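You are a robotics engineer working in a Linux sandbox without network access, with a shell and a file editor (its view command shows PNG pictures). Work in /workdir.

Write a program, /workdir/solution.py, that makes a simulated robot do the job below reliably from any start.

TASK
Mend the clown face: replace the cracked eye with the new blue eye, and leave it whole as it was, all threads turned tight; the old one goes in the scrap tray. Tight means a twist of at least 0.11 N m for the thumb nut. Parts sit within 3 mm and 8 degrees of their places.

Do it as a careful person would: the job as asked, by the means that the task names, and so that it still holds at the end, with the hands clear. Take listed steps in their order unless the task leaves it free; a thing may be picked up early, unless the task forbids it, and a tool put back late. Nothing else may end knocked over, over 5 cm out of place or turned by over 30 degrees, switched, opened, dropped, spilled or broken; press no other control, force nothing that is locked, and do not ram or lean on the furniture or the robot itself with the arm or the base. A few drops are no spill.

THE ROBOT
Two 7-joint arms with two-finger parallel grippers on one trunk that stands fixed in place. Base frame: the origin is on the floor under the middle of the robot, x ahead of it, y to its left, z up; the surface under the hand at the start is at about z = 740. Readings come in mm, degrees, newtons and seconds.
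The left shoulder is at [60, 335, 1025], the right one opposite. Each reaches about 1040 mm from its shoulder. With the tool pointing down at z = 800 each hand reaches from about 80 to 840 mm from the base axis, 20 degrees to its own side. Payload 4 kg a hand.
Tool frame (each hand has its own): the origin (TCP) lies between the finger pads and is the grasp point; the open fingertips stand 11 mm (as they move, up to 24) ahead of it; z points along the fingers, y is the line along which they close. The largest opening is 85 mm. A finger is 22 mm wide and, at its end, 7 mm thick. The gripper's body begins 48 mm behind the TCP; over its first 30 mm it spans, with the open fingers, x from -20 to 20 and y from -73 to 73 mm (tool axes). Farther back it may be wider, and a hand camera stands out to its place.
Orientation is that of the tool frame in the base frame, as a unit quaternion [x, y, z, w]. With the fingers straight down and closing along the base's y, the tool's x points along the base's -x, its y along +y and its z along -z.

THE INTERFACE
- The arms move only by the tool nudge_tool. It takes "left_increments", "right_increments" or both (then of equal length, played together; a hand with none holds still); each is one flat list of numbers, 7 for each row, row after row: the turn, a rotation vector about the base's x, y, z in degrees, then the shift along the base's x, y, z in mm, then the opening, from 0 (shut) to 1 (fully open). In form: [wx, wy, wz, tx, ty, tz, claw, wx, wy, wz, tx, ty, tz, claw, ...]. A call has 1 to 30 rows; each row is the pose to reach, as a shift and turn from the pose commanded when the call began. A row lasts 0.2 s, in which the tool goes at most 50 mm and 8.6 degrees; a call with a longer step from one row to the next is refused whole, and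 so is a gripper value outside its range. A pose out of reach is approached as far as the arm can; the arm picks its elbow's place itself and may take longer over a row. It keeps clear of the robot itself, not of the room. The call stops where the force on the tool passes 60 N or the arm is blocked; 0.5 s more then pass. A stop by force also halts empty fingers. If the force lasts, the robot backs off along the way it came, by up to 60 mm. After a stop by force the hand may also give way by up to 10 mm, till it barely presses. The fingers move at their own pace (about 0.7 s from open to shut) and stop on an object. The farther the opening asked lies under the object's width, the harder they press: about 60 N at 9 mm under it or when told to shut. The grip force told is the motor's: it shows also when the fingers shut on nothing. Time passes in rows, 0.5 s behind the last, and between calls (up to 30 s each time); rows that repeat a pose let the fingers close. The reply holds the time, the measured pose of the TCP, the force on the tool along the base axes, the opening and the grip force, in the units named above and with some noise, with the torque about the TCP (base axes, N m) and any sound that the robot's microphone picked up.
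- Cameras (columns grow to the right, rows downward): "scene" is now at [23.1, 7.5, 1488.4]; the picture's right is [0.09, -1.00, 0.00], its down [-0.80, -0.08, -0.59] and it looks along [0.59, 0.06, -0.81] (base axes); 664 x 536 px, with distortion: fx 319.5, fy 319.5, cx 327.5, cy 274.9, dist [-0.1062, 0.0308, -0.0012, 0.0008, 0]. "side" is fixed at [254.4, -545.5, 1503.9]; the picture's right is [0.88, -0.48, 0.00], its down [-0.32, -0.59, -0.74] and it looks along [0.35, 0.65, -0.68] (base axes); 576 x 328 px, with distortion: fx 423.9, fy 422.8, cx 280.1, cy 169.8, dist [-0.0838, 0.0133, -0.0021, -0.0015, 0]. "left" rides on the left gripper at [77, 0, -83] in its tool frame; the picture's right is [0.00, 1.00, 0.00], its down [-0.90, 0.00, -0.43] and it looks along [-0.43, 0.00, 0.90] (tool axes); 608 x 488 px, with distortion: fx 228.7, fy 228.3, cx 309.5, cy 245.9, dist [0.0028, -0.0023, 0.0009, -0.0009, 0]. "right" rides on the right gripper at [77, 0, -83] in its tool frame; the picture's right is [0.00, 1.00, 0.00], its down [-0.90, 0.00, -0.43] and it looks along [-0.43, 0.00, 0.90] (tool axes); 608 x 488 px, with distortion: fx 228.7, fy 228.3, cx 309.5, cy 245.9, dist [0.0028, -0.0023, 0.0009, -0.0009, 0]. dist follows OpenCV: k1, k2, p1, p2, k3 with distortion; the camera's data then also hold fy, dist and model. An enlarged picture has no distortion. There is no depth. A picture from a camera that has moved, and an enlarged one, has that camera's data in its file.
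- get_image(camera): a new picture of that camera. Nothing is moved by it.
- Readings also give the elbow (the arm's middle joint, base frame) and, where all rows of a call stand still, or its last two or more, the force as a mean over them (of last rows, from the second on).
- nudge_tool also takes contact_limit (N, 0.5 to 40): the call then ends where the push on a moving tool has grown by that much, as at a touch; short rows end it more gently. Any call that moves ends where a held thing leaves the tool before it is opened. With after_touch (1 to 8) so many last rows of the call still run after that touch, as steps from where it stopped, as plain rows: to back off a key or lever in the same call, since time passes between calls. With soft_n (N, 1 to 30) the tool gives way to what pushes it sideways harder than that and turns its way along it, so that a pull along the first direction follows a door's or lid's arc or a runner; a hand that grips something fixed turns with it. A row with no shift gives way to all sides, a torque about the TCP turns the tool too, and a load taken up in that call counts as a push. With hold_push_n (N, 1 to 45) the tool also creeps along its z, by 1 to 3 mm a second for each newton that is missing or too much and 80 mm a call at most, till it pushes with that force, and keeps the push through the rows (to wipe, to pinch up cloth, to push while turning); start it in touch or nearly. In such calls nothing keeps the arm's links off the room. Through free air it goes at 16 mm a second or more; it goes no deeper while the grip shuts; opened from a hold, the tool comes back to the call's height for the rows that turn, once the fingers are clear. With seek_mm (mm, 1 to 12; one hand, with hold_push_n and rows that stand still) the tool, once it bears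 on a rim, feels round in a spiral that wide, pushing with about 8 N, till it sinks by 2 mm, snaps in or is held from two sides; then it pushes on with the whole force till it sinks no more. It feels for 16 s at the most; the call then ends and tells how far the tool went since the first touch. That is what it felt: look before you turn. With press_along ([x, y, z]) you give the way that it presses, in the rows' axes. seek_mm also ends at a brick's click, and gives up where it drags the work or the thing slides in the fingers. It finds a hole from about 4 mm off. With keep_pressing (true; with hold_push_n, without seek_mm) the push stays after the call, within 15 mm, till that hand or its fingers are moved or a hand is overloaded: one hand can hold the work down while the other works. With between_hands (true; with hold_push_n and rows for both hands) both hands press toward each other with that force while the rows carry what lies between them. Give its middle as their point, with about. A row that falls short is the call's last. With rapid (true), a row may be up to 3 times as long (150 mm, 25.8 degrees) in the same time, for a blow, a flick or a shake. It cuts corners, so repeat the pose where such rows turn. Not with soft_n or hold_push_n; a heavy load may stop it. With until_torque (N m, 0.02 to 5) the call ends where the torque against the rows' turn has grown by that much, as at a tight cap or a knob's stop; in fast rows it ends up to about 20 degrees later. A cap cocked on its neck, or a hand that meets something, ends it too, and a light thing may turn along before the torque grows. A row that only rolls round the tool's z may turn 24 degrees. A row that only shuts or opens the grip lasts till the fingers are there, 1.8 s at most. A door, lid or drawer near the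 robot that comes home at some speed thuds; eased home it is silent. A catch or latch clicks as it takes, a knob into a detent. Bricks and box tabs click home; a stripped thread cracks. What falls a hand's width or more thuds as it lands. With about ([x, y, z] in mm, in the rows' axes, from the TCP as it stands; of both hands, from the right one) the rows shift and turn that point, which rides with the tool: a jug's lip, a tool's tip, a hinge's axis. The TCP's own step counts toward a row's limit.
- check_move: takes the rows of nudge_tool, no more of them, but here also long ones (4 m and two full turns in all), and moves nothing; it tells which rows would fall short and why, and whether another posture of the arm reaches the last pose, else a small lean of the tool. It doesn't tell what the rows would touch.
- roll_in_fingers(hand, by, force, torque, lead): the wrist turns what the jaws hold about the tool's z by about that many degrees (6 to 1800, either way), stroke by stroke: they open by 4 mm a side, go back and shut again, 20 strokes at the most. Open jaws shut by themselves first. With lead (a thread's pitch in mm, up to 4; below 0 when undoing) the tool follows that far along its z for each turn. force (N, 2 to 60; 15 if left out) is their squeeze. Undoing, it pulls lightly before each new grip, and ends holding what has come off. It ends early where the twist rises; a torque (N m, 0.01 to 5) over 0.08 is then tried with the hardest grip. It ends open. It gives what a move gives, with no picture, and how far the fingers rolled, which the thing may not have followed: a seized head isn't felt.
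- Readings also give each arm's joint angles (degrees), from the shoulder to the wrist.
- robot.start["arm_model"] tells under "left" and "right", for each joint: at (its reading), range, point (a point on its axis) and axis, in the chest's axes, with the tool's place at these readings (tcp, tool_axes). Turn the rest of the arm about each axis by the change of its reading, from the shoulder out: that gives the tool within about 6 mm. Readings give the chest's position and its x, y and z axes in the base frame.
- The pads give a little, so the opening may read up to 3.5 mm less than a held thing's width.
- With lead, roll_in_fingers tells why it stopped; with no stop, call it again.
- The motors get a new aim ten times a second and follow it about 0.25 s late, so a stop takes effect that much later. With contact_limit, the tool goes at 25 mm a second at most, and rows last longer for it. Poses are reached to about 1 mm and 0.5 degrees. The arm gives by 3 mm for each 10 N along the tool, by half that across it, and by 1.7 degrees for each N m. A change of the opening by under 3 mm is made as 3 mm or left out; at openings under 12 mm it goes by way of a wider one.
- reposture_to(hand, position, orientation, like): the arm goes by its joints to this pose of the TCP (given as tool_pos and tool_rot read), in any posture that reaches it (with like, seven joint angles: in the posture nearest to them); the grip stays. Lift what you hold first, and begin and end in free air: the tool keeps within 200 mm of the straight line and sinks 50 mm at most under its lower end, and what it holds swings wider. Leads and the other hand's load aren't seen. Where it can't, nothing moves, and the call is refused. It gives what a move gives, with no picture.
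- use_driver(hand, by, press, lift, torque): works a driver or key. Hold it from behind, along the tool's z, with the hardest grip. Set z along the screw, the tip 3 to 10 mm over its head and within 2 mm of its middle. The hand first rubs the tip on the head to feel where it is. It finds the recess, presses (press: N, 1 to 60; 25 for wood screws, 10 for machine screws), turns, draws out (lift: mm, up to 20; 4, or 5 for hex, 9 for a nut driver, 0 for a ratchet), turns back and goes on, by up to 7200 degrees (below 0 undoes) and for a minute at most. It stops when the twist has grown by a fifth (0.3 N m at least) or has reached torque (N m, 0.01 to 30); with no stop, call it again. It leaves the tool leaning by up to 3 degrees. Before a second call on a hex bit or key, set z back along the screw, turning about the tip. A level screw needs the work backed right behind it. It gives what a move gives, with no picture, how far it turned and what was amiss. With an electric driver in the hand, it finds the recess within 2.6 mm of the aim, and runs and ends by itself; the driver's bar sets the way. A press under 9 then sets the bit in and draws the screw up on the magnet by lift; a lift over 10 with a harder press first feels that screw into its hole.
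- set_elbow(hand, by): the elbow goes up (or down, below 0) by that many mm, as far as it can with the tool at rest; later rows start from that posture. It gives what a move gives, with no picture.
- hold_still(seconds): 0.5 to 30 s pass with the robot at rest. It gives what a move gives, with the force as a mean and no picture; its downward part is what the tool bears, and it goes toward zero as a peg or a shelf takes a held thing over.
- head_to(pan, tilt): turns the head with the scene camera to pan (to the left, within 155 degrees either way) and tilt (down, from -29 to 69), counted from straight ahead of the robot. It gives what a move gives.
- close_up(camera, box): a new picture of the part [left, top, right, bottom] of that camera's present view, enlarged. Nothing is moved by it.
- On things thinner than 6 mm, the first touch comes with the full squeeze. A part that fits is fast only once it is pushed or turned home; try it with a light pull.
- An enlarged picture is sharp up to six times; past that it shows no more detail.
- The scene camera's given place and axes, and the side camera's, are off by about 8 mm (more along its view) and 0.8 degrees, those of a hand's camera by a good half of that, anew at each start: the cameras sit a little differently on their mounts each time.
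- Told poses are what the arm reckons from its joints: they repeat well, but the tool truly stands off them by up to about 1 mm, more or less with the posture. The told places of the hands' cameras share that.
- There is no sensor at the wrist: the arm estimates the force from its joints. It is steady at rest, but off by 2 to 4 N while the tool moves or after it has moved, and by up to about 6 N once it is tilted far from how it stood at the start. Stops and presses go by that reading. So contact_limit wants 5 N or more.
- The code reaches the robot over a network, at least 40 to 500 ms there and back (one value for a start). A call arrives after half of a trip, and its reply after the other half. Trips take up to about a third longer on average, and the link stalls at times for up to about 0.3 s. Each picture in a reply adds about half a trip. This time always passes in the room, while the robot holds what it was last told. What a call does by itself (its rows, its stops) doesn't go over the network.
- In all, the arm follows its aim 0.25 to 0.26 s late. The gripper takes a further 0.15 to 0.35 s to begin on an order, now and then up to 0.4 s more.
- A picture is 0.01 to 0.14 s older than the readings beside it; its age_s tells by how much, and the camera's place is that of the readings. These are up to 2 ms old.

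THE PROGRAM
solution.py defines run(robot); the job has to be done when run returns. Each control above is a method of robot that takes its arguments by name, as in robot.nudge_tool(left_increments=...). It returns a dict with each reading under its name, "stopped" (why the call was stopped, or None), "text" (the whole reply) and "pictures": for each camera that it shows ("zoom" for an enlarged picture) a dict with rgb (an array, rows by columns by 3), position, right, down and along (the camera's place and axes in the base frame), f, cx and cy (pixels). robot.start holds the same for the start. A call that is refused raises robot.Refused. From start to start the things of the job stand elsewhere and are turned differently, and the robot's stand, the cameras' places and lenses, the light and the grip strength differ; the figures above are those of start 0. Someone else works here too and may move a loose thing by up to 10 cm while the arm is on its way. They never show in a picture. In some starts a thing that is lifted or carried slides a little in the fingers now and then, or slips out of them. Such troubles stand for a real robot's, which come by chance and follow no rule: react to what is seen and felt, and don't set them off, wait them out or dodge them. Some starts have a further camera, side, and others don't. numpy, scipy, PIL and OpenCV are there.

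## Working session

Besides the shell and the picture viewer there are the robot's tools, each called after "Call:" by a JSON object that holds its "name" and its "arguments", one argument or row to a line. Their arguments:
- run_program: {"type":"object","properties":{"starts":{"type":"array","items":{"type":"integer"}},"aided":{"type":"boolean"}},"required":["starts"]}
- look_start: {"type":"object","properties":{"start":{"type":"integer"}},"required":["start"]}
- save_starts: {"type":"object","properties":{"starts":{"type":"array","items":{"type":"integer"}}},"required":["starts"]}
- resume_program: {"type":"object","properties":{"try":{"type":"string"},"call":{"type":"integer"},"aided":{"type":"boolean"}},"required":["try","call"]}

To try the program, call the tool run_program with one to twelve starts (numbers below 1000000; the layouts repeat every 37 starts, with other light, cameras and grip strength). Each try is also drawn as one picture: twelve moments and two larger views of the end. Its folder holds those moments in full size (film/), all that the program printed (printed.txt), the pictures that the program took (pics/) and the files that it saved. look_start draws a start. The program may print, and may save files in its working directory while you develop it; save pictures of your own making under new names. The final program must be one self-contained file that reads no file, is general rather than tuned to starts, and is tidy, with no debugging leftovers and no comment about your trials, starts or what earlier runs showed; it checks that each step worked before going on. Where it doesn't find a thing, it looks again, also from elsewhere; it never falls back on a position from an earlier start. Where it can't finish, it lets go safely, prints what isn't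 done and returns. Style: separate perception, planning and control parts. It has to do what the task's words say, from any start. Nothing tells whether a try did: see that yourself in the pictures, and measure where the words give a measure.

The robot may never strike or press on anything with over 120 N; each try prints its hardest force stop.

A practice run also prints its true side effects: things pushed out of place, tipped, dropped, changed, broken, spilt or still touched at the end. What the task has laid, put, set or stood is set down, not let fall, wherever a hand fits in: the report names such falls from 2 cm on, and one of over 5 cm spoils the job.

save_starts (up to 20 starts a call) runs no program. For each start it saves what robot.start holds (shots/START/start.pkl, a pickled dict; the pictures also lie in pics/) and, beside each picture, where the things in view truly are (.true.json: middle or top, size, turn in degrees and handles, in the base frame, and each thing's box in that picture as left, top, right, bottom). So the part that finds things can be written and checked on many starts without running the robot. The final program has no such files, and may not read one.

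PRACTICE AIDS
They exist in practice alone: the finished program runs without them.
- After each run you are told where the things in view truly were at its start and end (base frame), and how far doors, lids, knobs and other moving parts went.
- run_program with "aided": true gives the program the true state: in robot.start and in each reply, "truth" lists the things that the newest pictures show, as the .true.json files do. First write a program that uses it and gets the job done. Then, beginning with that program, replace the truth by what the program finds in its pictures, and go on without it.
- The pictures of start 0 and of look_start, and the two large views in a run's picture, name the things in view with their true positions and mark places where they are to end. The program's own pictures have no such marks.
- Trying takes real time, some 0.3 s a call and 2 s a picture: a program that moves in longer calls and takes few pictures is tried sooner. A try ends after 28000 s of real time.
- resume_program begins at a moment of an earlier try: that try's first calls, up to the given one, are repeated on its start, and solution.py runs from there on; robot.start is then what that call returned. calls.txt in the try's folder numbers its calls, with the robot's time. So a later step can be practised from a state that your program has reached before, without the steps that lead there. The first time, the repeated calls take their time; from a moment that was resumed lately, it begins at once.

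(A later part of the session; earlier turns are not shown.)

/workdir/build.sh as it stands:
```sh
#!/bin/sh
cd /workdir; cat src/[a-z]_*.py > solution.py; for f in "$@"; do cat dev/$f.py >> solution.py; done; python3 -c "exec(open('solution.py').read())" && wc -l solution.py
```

```bash
cd /workdir && ./build.sh; cmp solution.py final_056.py && echo SAME; cp final_056.py solution.py; rm -f out.txt; cmp solution.py final_056.py && echo RESTORED; wc -l solution.py; python3 -c "import ast;ast.parse(open('solution.py').read());print('parses')"; grep -nE "open\(|pickle|imwrite|imread|truth|hook|np\.load|np\.save" solution.py | head -20; sed -n 1,40p solution.py
```

```text
1997 solution.py
SAME
RESTORED
1997 solution.py
parses
"""Mends the clown face: swaps its cracked eye for the new blue one.

The face plate, the thumb nut and the eye clamp come off and are laid on the table, the cracked
eye goes into the scrap tray, and everything goes back over the new eye. One arm does the work
and sees by its hand camera. Lengths are in mm, angles in degrees, poses are 4 x 4 matrices.

The file has four parts: geometry, perception, planning and control.
"""
from collections import namedtuple
from contextlib import suppress
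from functools import lru_cache
from itertools import islice, product

import cv2
import numpy as np
from scipy import ndimage
from scipy.spatial import ConvexHull
from scipy.spatial.transform import Rotation


# ======================================================================================
# Geometry: poses, and the shapes of the parts and of the hand
# ======================================================================================

UP = np.array([0.0, 0.0, 1.0])


def turn(vector):
    """The rotation matrix of a rotation vector in degrees."""
    return Rotation.from_rotvec(vector, degrees=True).as_matrix()


def turn_vector(matrix):
    return Rotation.from_matrix(matrix[:3, :3]).as_rotvec(degrees=True)


def pose(place=(0, 0, 0), axes=None):
    matrix = np.eye(4)
    matrix[:3, 3] = place
    if axes is not None:
```

Call:
{"name": "run_program", "arguments": {
  "starts": [4103,52718,730451]
}}

```text
start 4103: the program ran to its end; ended at 688 s after 351 calls; force stops 0; side effects: none; picture: runs/062_start4103/film.png
truly, at the start (base frame, mm): blue eye middle [614.0, 3.0, 804.0], turned -90.0 degrees; blue eye middle [715.0, 36.0, 757.0], turned 78.0 degrees; face plate middle [605.0, -15.0, 818.0], turned -90.0 degrees; cracked eye middle [614.0, -33.0, 804.0], turned -90.0 degrees; mend scrap top [465.0, -72.0, 744.0], turned 2.0 degrees; pinned hair strip middle [485.0, 304.0, 756.0], turned 0.0 degrees; pinned hair strip middle [541.0, 304.0, 756.0], turned 0.0 degrees; pinned hair strip middle [597.0, 304.0, 756.0], turned 0.0 degrees; pinned hair strip middle [653.0, 304.0, 756.0], turned 0.0 degrees; scrap tray middle [465.0, -72.0, 751.0], turned 2.0 degrees; pinned hair strip middle [709.0, 304.0, 756.0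], turned 0.0 degrees; pinned hair strip middle [765.0, 304.0, 756.0], turned 0.0 degrees; purple doll t-shirt middle [633.0, -502.0, 761.0], its own corners (two of the hem, then the upper outer ends) [[572.0, -581.0, 742.0], [622.0, -566.0, 762.0], [727.0, -581.0, 743.0], [596.0, -409.0, 741.0]], the middle of its top edge [720.0, -531.0, 748.0], 26% lying open
truly, at the end (base frame, mm): blue eye middle [614.0, 3.0, 804.0], turned -90.0 degrees; blue eye middle [614.0, -33.0, 804.0], turned 19.0 degrees; face plate middle [605.0, -15.0, 818.0], turned -91.0 degrees; cracked eye middle [465.0, -72.0, 761.0], turned -38.0 degrees; mend scrap top [465.0, -72.0, 744.0], turned 2.0 degrees; doll eye box middle [485.0, 720.0, 748.0], turned -6.0 degrees; purple doll t-shirt middle [633.0, -502.0, 761.0], its own corners (two of the hem, then the upper outer ends) [[572.0, -581.0, 742.0], [622.0, -566.0, 762.0], [727.0, -581.0, 743.0], [596.0, -409.0, 741.0]], the middle of its top edge [720.0, -531.0, 748.0], 26% lying open
The clown face is mended, and the cracked eye is in the scrap tray.

start 52718: the program ran to its end; ended at 565 s after 324 calls; force stops 0; side effects: none; picture: runs/062_start52718/film.png
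truly, at the start (base frame, mm): blue eye middle [664.0, 3.0, 804.0], turned -90.0 degrees; blue eye middle [558.0, 136.0, 757.0], turned -5.0 degrees; face plate middle [655.0, -15.0, 818.0], turned -90.0 degrees; cracked eye middle [664.0, -33.0, 804.0], turned -90.0 degrees; mend scrap top [710.0, 124.0, 744.0], turned -71.0 degrees; pinned hair strip middle [535.0, 304.0, 756.0], turned 0.0 degrees; pinned hair strip middle [591.0, 304.0, 756.0], turned 0.0 degrees; pinned hair strip middle [647.0, 304.0, 756.0], turned 0.0 degrees; pinned hair strip middle [703.0, 304.0, 756.0], turned 0.0 degrees; scrap tray middle [710.0, 124.0, 751.0], turned -71.0 degrees; pinned hair strip middle [759.0, 304.0, 756.0], turned 0.0 degrees; leaflet middle [873.0, -128.0, 873.0], turned -91.0 degrees; purple doll t-shirt middle [683.0, -502.0, 761.0], its own corners (two of the hem, then the upper outer ends) [[622.0, -581.0, 742.0], [672.0, -566.0, 762.0], [777.0, -581.0, 743.0], [646.0, -409.0, 741.0]], the middle of its top edge [770.0, -531.0, 748.0], 26% lying open; pinned hair strip middle [815.0, 304.0, 756.0], turned 0.0 degrees
truly, at the end (base frame, mm): blue eye middle [664.0, 3.0, 804.0], turned -90.0 degrees; blue eye middle [664.0, -33.0, 804.0], turned -55.0 degrees; face plate middle [655.0, -15.0, 818.0], turned -91.0 degrees; cracked eye middle [709.0, 124.0, 761.0], turned -2.0 degrees; mend scrap top [710.0, 124.0, 744.0], turned -71.0 degrees; doll eye box middle [535.0, 720.0, 748.0], turned -6.0 degrees
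The clown face is mended, and the cracked eye is in the scrap tray.

start 730451: the program ran to its end; ended at 737 s after 342 calls; force stops 0; side effects: none; picture: runs/062_start730451/film.png
truly, at the start (base frame, mm): blue eye middle [614.0, 3.0, 804.0], turned -90.0 degrees; blue eye middle [522.0, 102.0, 757.0], turned 72.0 degrees; face plate middle [605.0, -15.0, 818.0], turned -90.0 degrees; mend scrap top [434.0, -62.0, 744.0], turned -78.0 degrees; pinned hair strip middle [485.0, 304.0, 756.0], turned 0.0 degrees; pinned hair strip middle [541.0, 304.0, 756.0], turned 0.0 degrees; pinned hair strip middle [597.0, 304.0, 756.0], turned 0.0 degrees; pinned hair strip middle [653.0, 304.0, 756.0], turned 0.0 degrees; pinned hair strip middle [709.0, 304.0, 756.0], turned 0.0 degrees; scrap tray middle [434.0, -62.0, 751.0], turned -78.0 degrees; pinned hair strip middle [765.0, 304.0, 756.0], turned 0.0 degrees
truly, at the end (base frame, mm): blue eye middle [614.0, 3.0, 804.0], turned -90.0 degrees; blue eye middle [614.0, -33.0, 804.0], turned 26.0 degrees; face plate middle [605.0, -15.0, 818.0], turned -90.0 degrees; cracked eye middle [436.0, -62.0, 761.0], turned -148.0 degrees; mend scrap top [434.0, -63.0, 744.0], turned -78.0 degrees; pinned hair strip middle [485.0, 304.0, 756.0], turned 0.0 degrees; pinned hair strip middle [541.0, 304.0, 756.0], turned 0.0 degrees; pinned hair strip middle [597.0, 304.0, 756.0], turned 0.0 degrees; pinned hair strip middle [653.0, 304.0, 756.0], turned 0.0 degrees
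The clown face is mended, and the cracked eye is in the scrap tray.
```

View /workdir/runs/062_start4103/film.png

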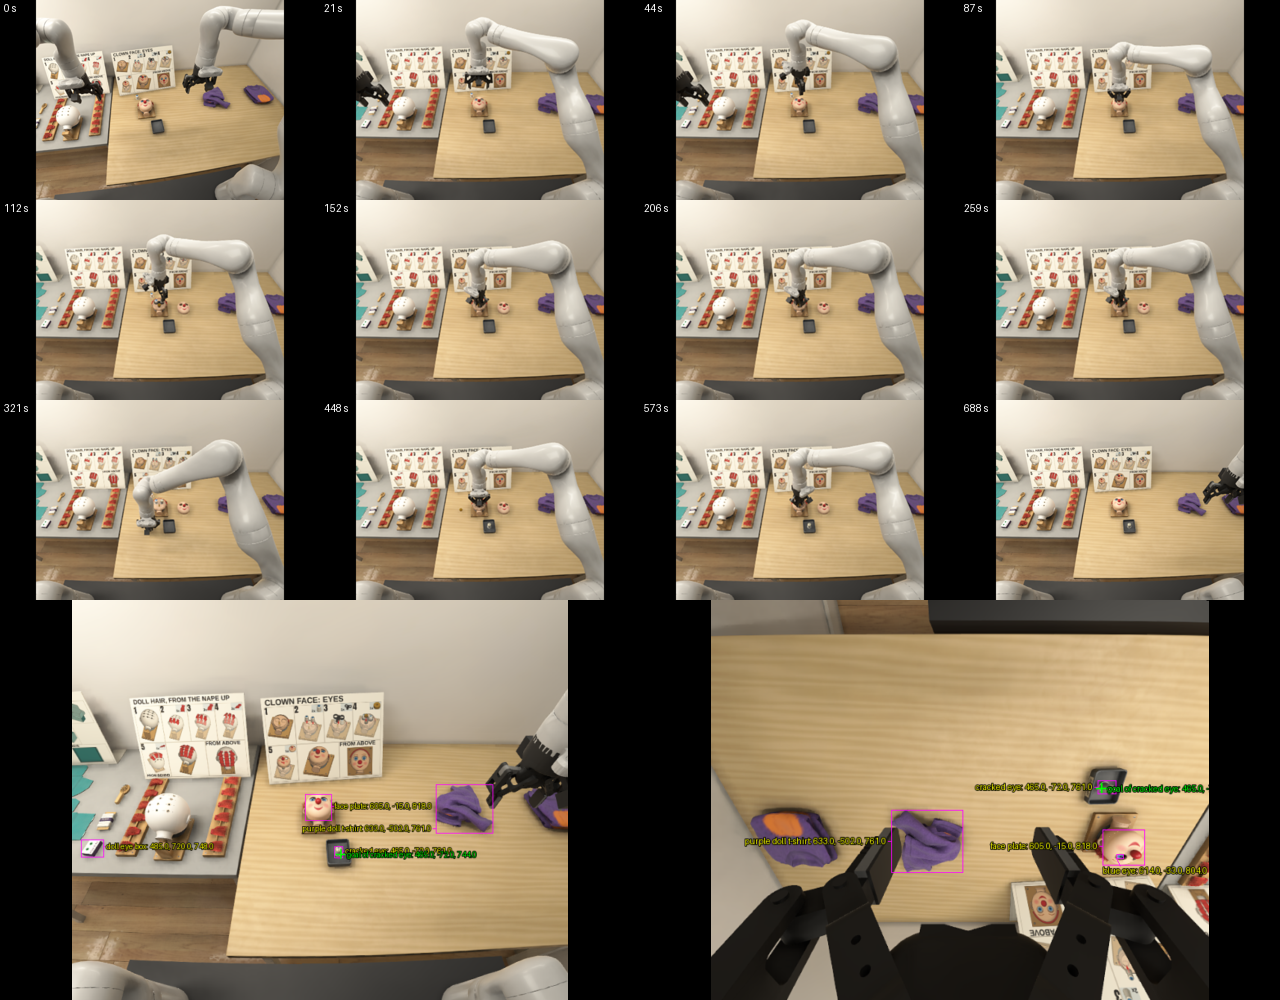

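View /workdir/runs/062_start52718/film.png

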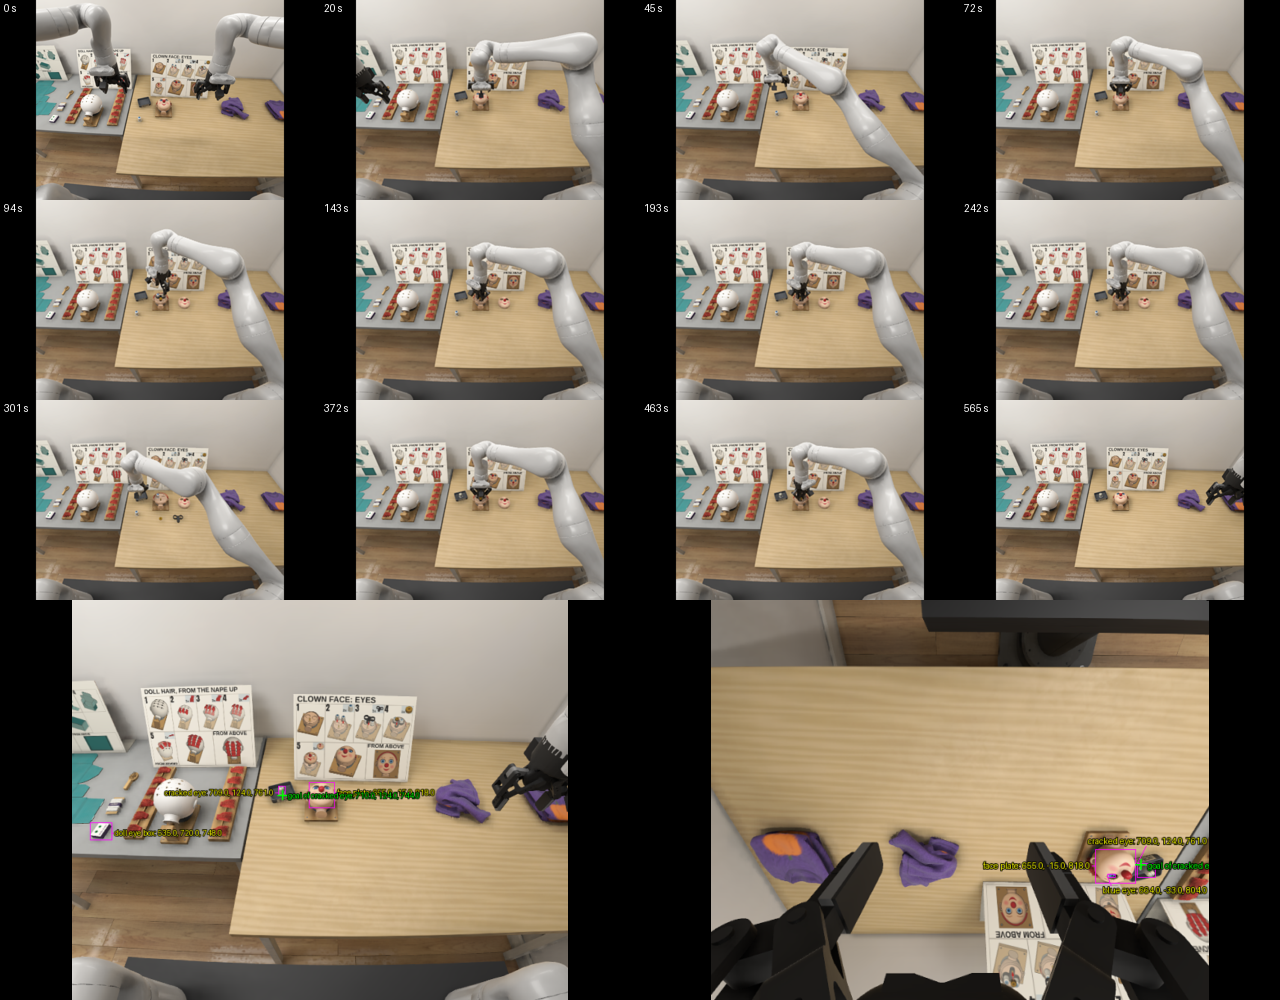

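View /workdir/runs/062_start730451/film.png

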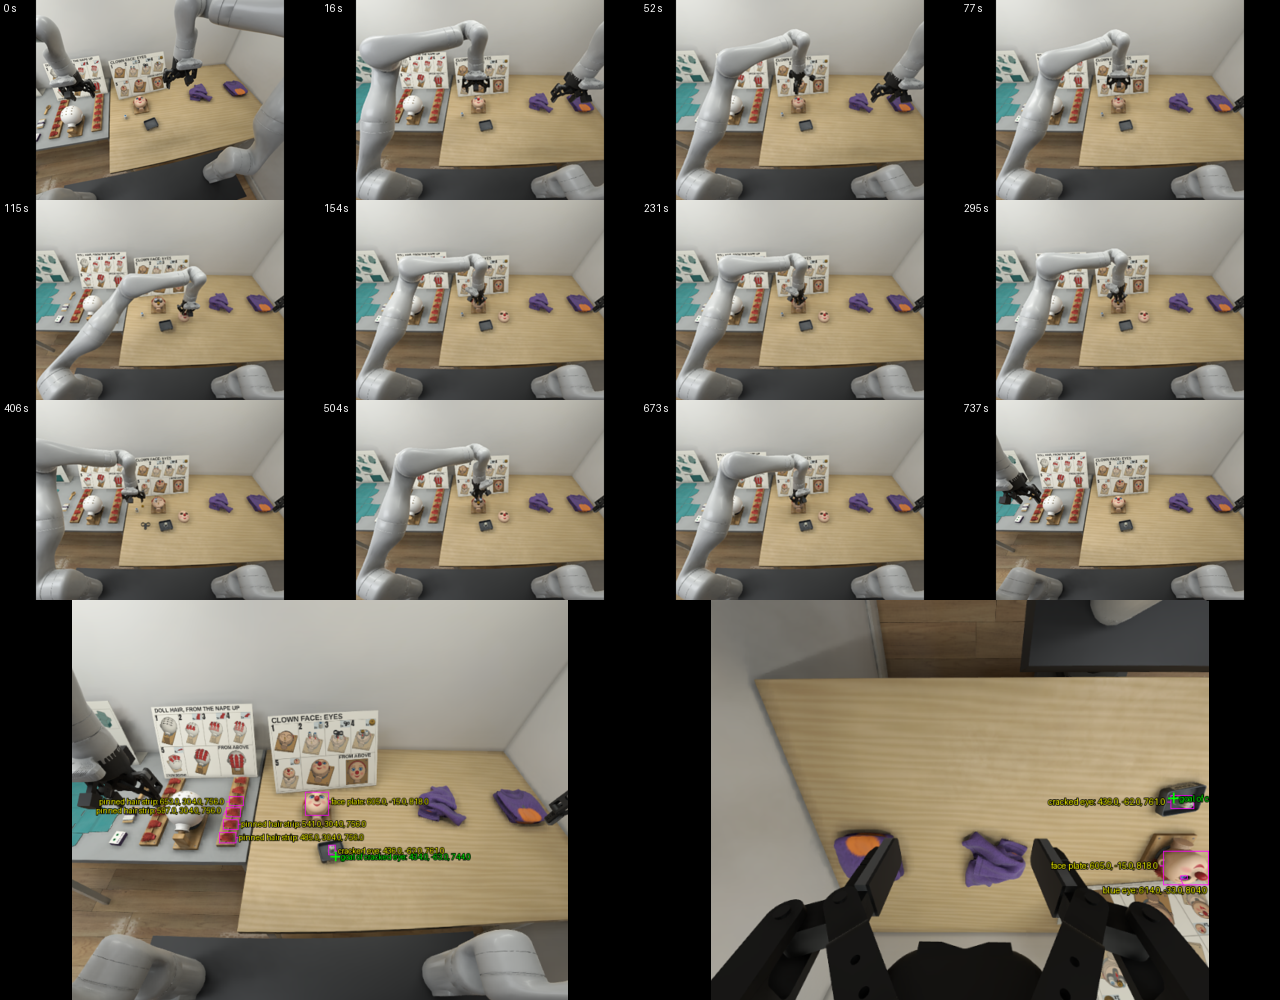

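```bash
cd /workdir && for s in 4103 52718 730451; do echo "== $s"; cat runs/062_start$s/printed.txt; ls runs/062_start$s; wc -l runs/062_start$s/calls.txt; done; head -c 1500 runs/062_start4103/calls.txt; ls dev; ls runs | tail -40
```

```text
== 4103
The clown face is mended, and the cracked eye is in the scrap tray.
calls.txt
film
film.png
pics
printed.txt
solution.py
351 runs/062_start4103/calls.txt
== 52718
The clown face is mended, and the cracked eye is in the scrap tray.
calls.txt
film
film.png
pics
printed.txt
solution.py
324 runs/062_start52718/calls.txt
== 730451
The clown face is mended, and the cracked eye is in the scrap tray.
calls.txt
film
film.png
pics
printed.txt
solution.py
342 runs/062_start730451/calls.txt
1 2.7 s nudge_tool
2 4.9 s nudge_tool
3 6.7 s reposture_to
4 7.7 s reposture_to
5 9.1 s head_to
6 9.3 s get_image
7 9.8 s close_up
8 14.0 s nudge_tool
9 14.3 s get_image
10 14.8 s close_up
11 15.2 s close_up
12 17.1 s nudge_tool
13 17.4 s close_up
14 17.9 s close_up
15 20.9 s nudge_tool
16 22.3 s nudge_tool
17 22.6 s close_up
18 23.1 s close_up
19 25.2 s nudge_tool
20 26.6 s nudge_tool
21 27.0 s close_up
22 29.0 s nudge_tool
23 30.4 s nudge_tool
24 30.7 s close_up
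25 32.8 s nudge_tool
26 34.2 s nudge_tool
27 34.4 s close_up
28 36.7 s nudge_tool
29 38.1 s nudge_tool
30 38.4 s close_up
31 40.6 s nudge_tool
32 42.0 s nudge_tool
33 42.3 s close_up
34 44.0 s nudge_tool
35 44.3 s close_up
36 44.8 s close_up
37 45.3 s close_up
38 48.7 s nudge_tool
39 51.7 s nudge_tool
40 53.1 s nudge_tool
41 53.5 s close_up
42 56.4 s nudge_tool
43 57.8 s nudge_tool
44 58.1 s close_up
45 60.8 s nudge_tool
46 62.1 s nudge_tool
47 62.4 s close_up
48 67.3 s nudge_tool
49 68.7 s nudge_tool
50 69.0 s close_up
51 71.4 s nudge_tool
52 72.8 s nudge_tool
53 73.1 s close_up
54 74.7 s nudge_tool
55 76.1 s nudge_tool
56 76.5 s close_up
57 79.7 s check_move
58 81.9 s nudge_tool
59 83.3 s nudge_tool
60 83.7 s close_up
61 86.7 s nudge_tool
62 87.0 s close_up
63 89.0 s nudge_tool
64 89.4 s close_up
65 91.0 s nudge_tool
66 93.7 s nudge_tool
67 94.1 s check_move
68 95.2 s nudge_tool
69 97.8 s nudge_tool
70 99.6 s nudge_tool
71 99.9 s close_up
72 100.8 s check_move
73 102.2 s nudge_tool
74 104.4 s nudge_tool
75 105.8 sbase.py
cal.pkl
collect.py
ed.py
exam.py
hook.py
inject.py
lib.py
logs.py
mkres.py
probe.py
res.py
scen1.py
scen2.py
seed.py
sm.py
tune.py
vis.py
x.py
x1.py
051_start162
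052_start226
053_start166
054_start119
054_start120
054_start162
054_start166
054_start187
054_start192
054_start226
054_start235
054_start42
054_start53
054_start78
054_start86
055_start226
056_start20
056_start21
056_start22
056_start23
056_start24
056_start25
056_start26
056_start27
056_start28
056_start29
056_start30
056_start31
057_start32
057_start33
057_start34
057_start35
057_start36
058_start21
059_start35
060_start27
061_start36
062_start4103
062_start52718
062_start730451
```

```bash
cd /workdir && cat > /tmp/sheet.py <<'E'
import sys,glob,os
from PIL import Image, ImageDraw
for s in sys.argv[1:]:
    fs=sorted(glob.glob(f'runs/062_start{s}/pics/*.png'))
    t={l.split()[0]:l.split()[1] for l in open(f'runs/062_start{s}/calls.txt')}
    n=len(fs); c=13; w=150; r=(n+c-1)//c
    im=Image.new('RGB',(c*w,r*w))
    d=ImageDraw.Draw(im)
    for i,f in enumerate(fs):
        p=Image.open(f).convert('RGB'); p.thumbnail((w,w))
        im.paste(p,((i%c)*w,(i//c)*w))
        d.text(((i%c)*w+2,(i//c)*w+2),os.path.basename(f)[:-4],fill=(0,255,0))
    im.save(f'/tmp/sheet_{s}.png'); print(s,n,im.size)
E
python3 /tmp/sheet.py 4103 52718 730451
```

```text
4103 105 (1950, 1350)
52718 96 (1950, 1200)
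730451 101 (1950, 1200)
```

View /tmp/sheet_4103.png

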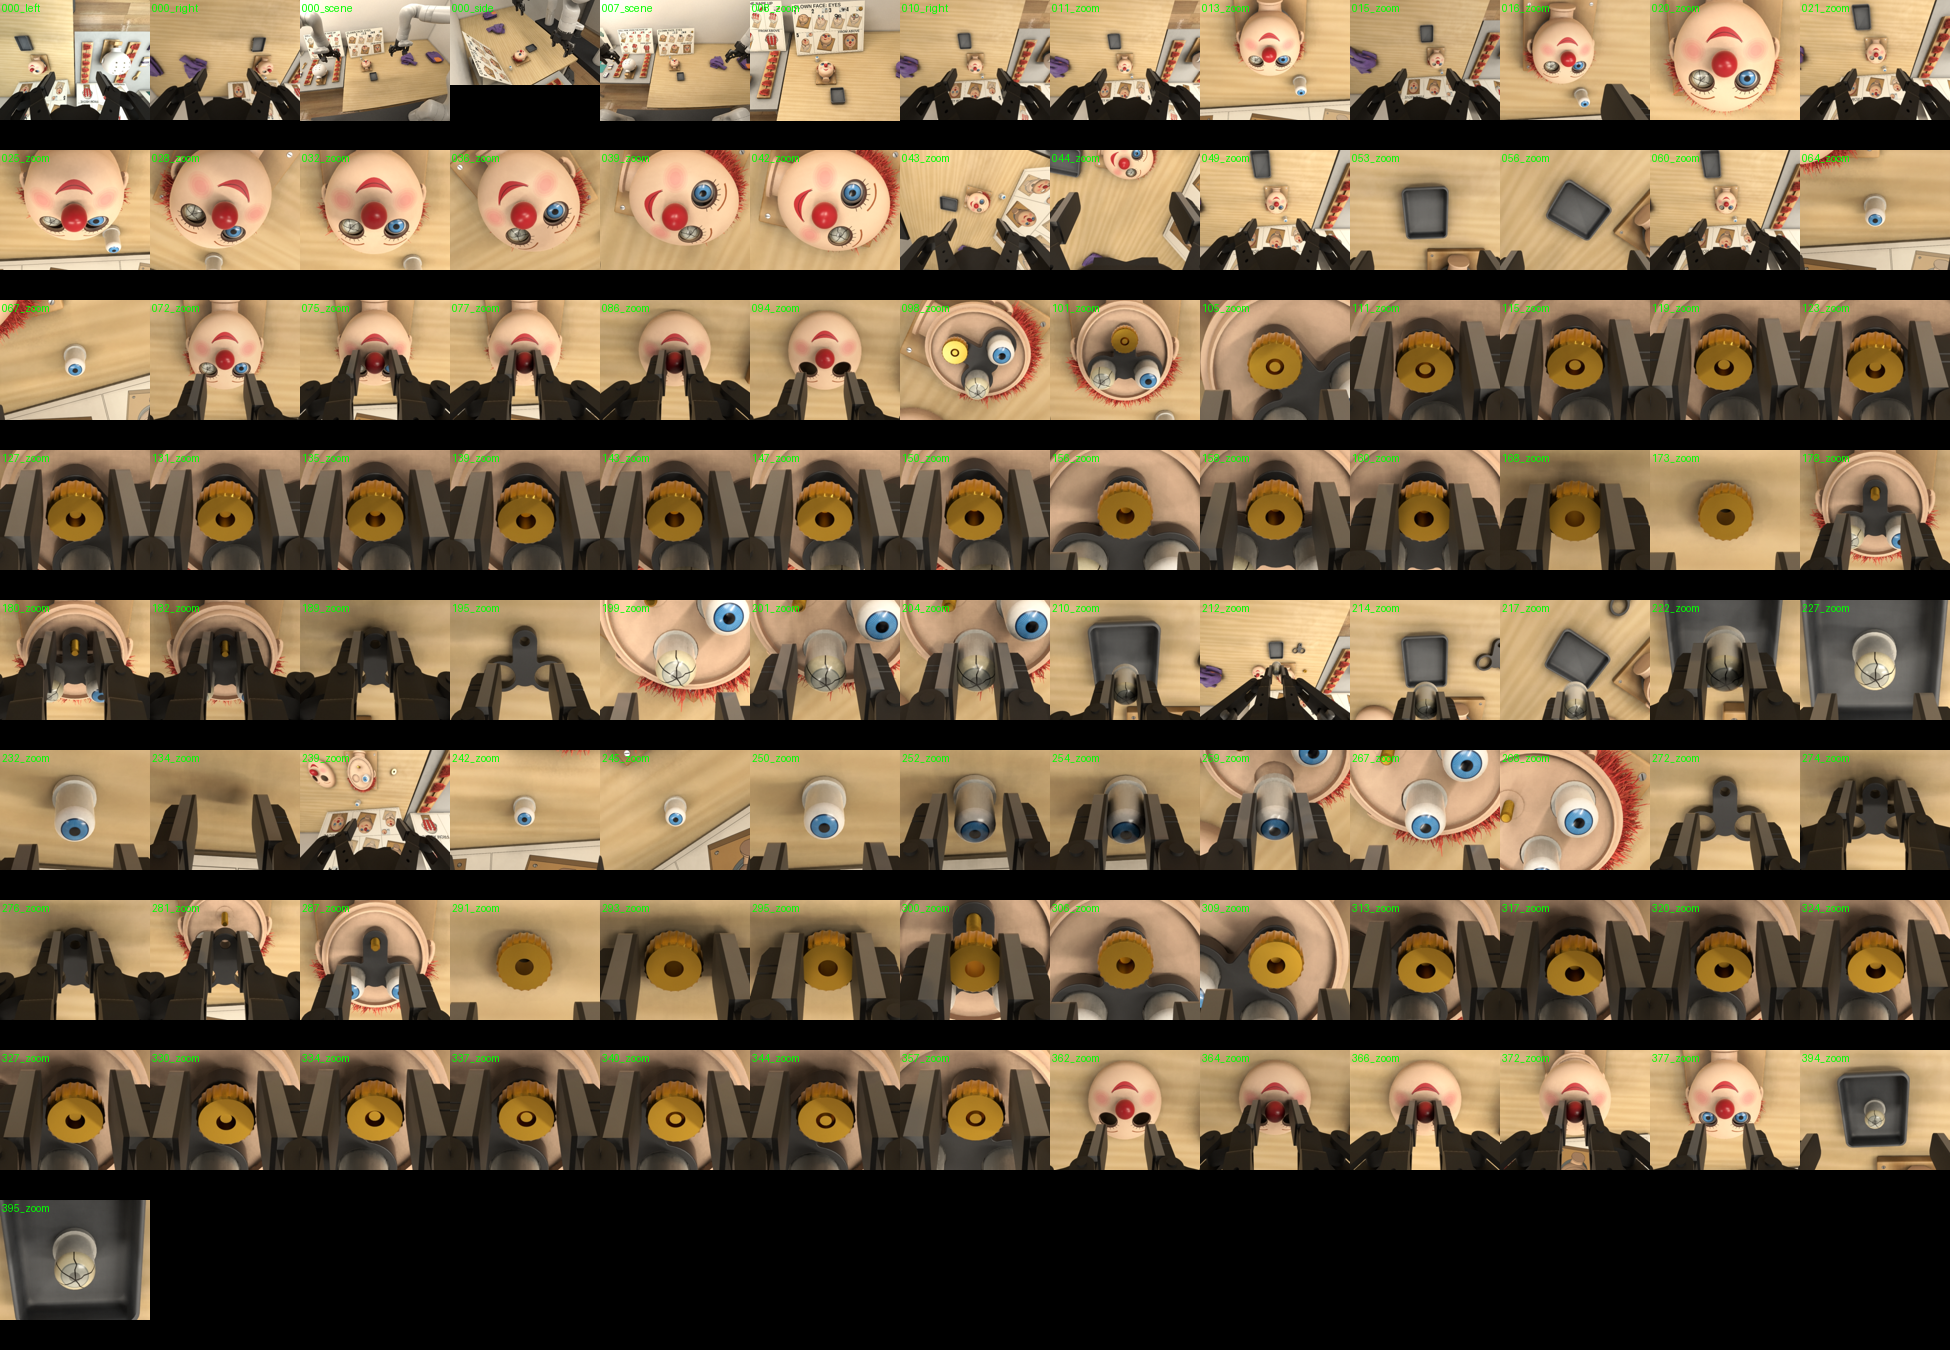

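View /tmp/sheet_52718.png

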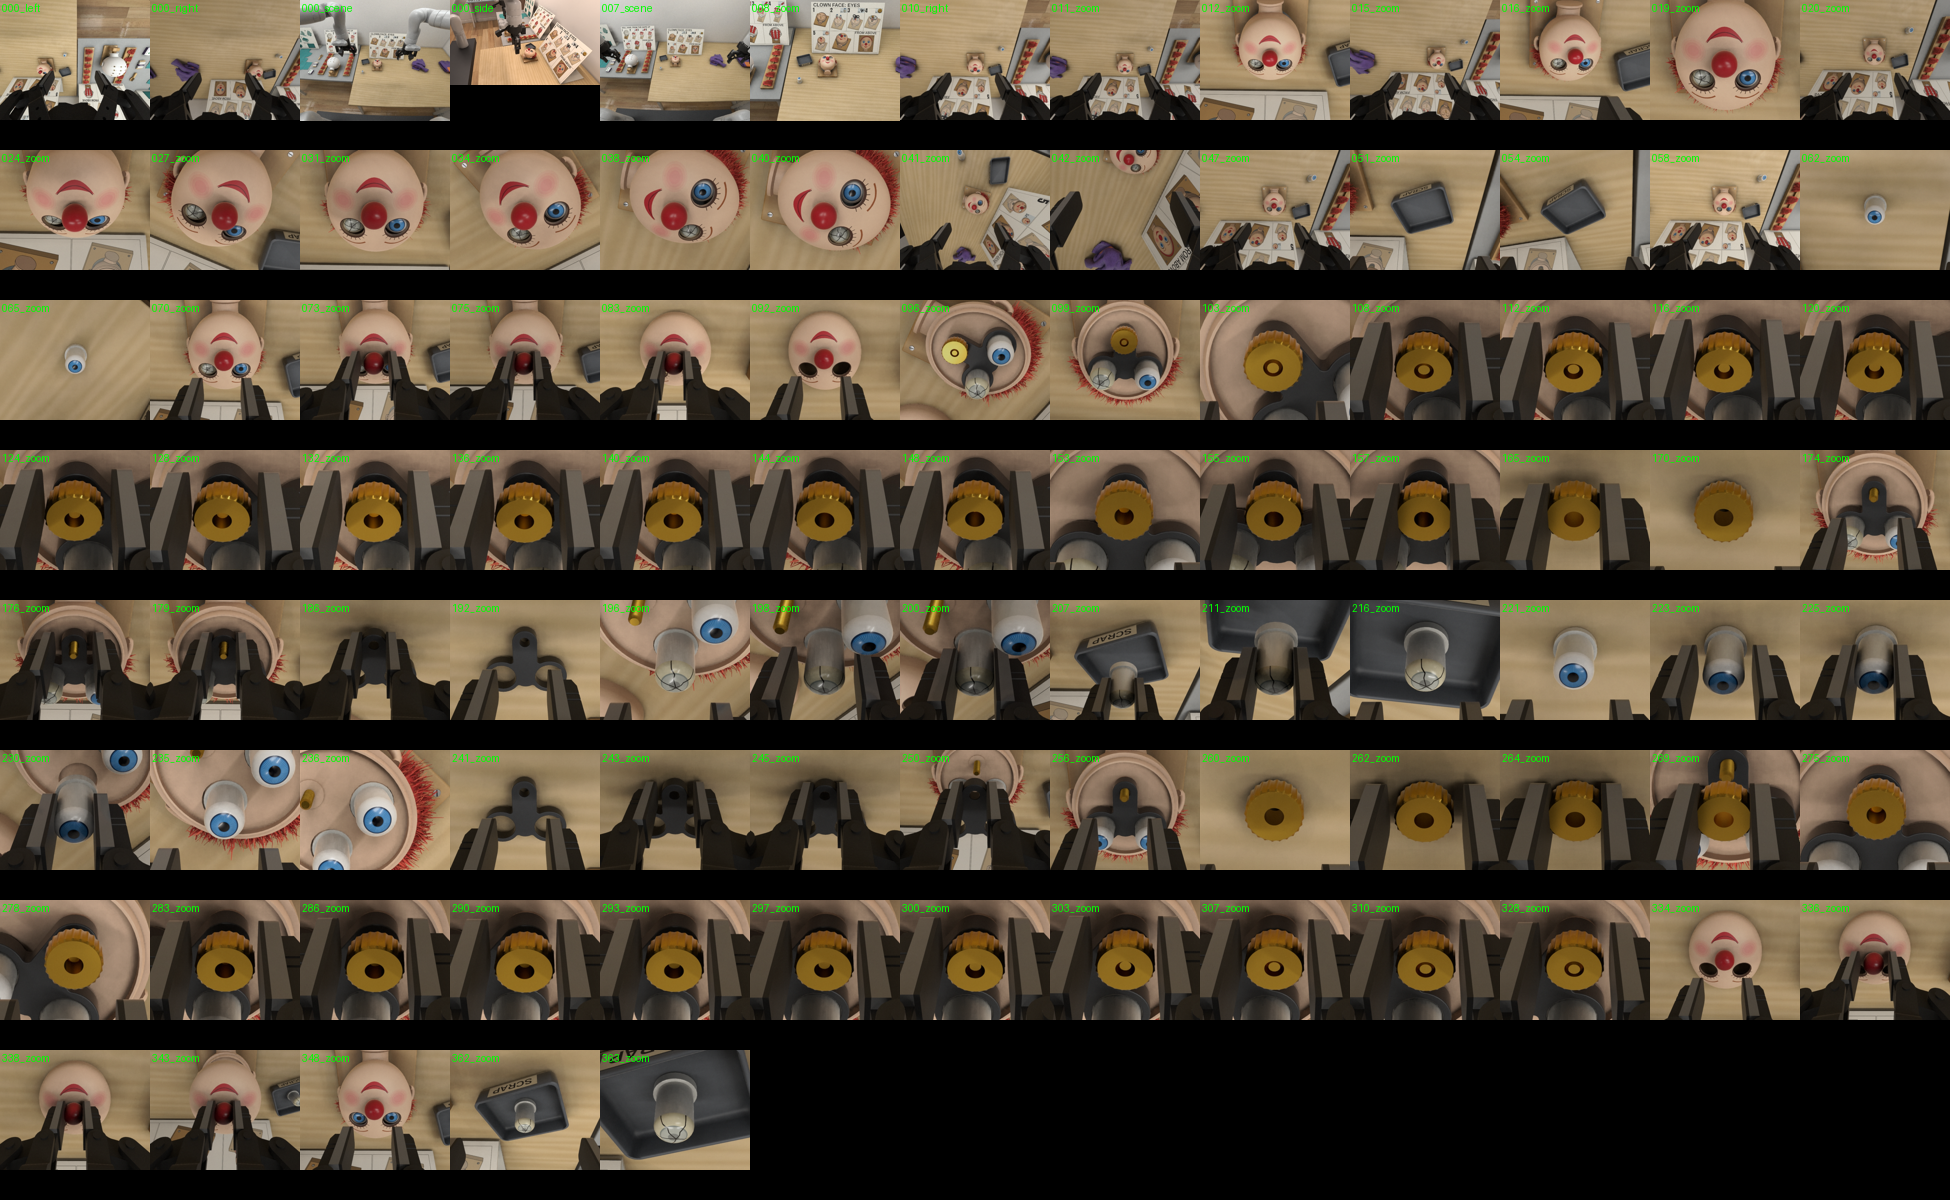

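View /tmp/sheet_730451.png

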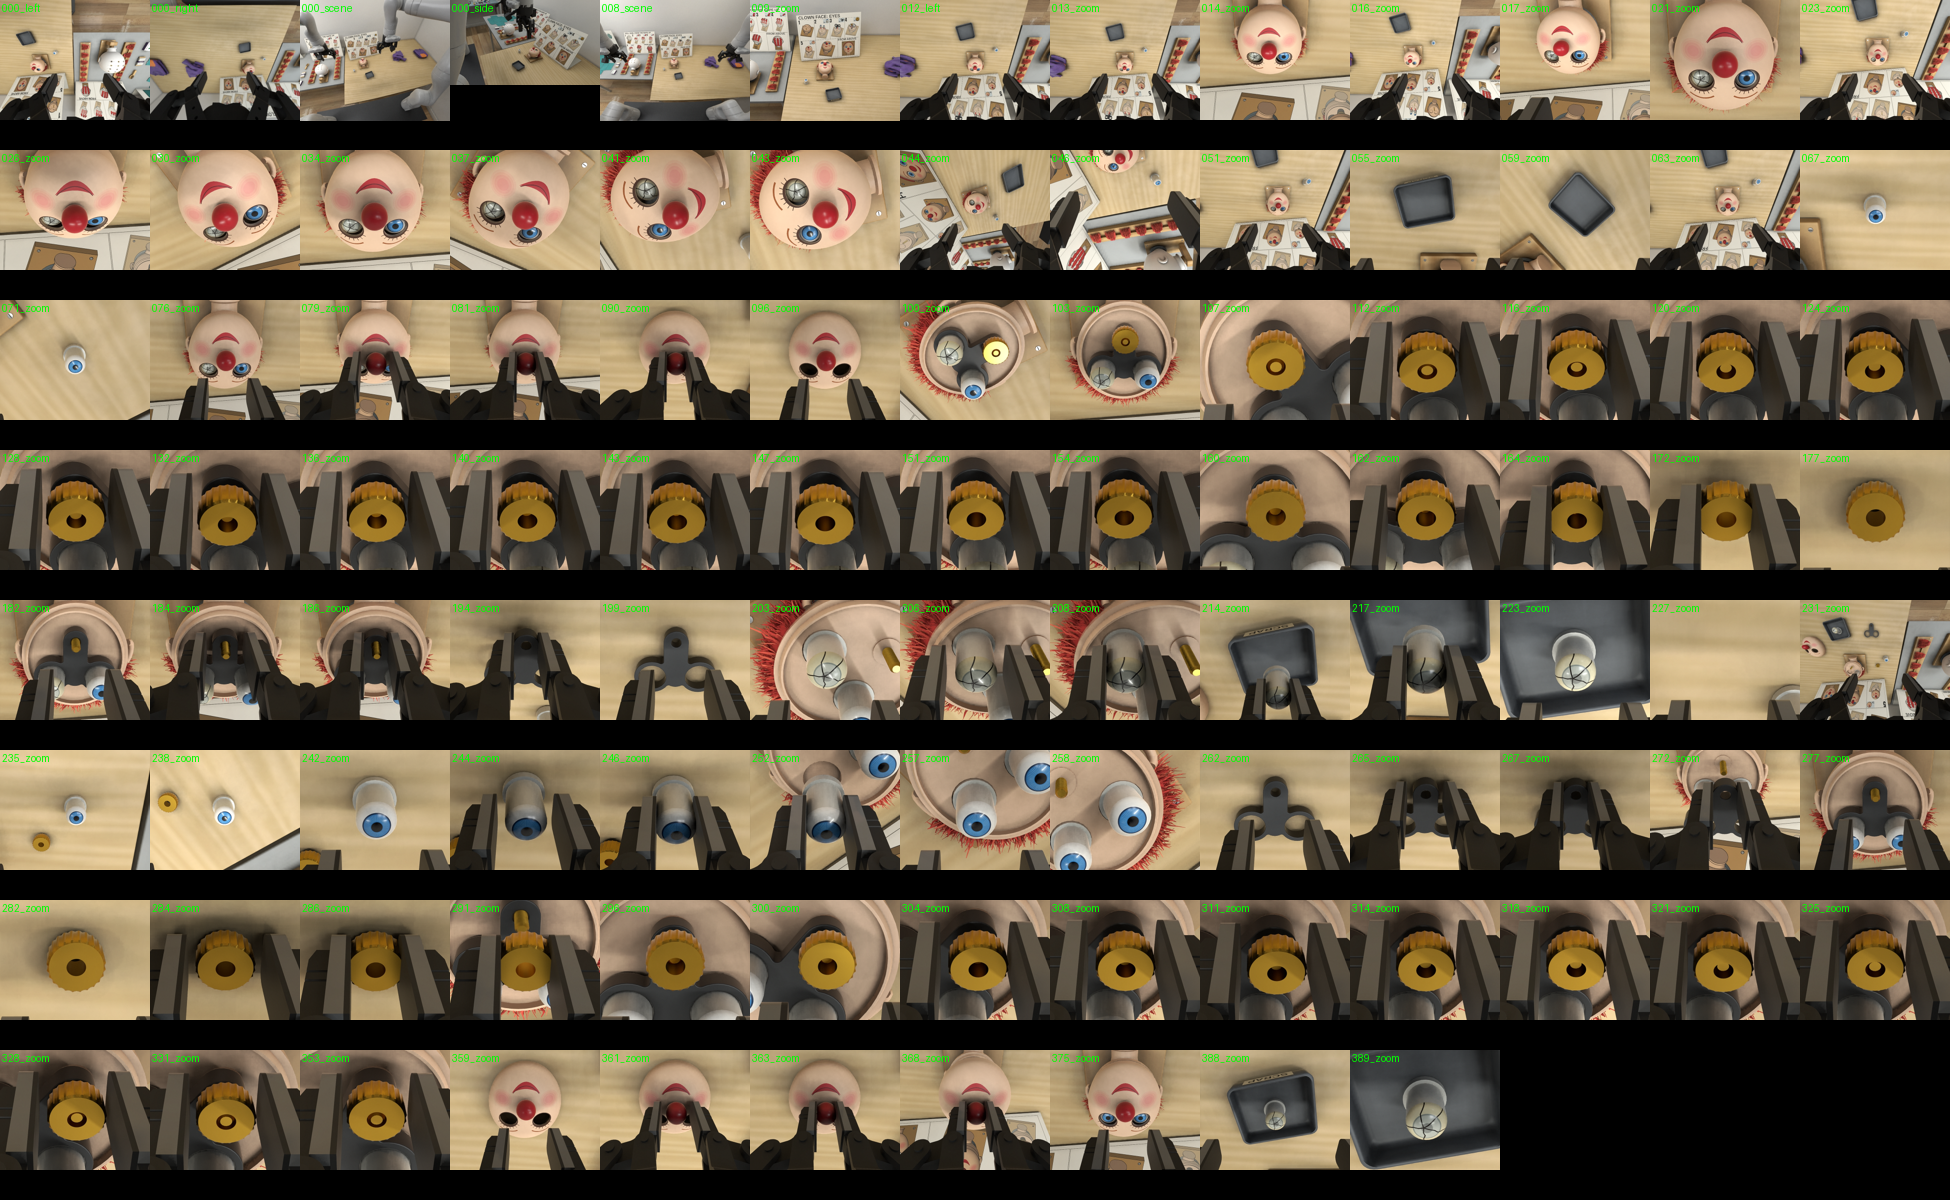

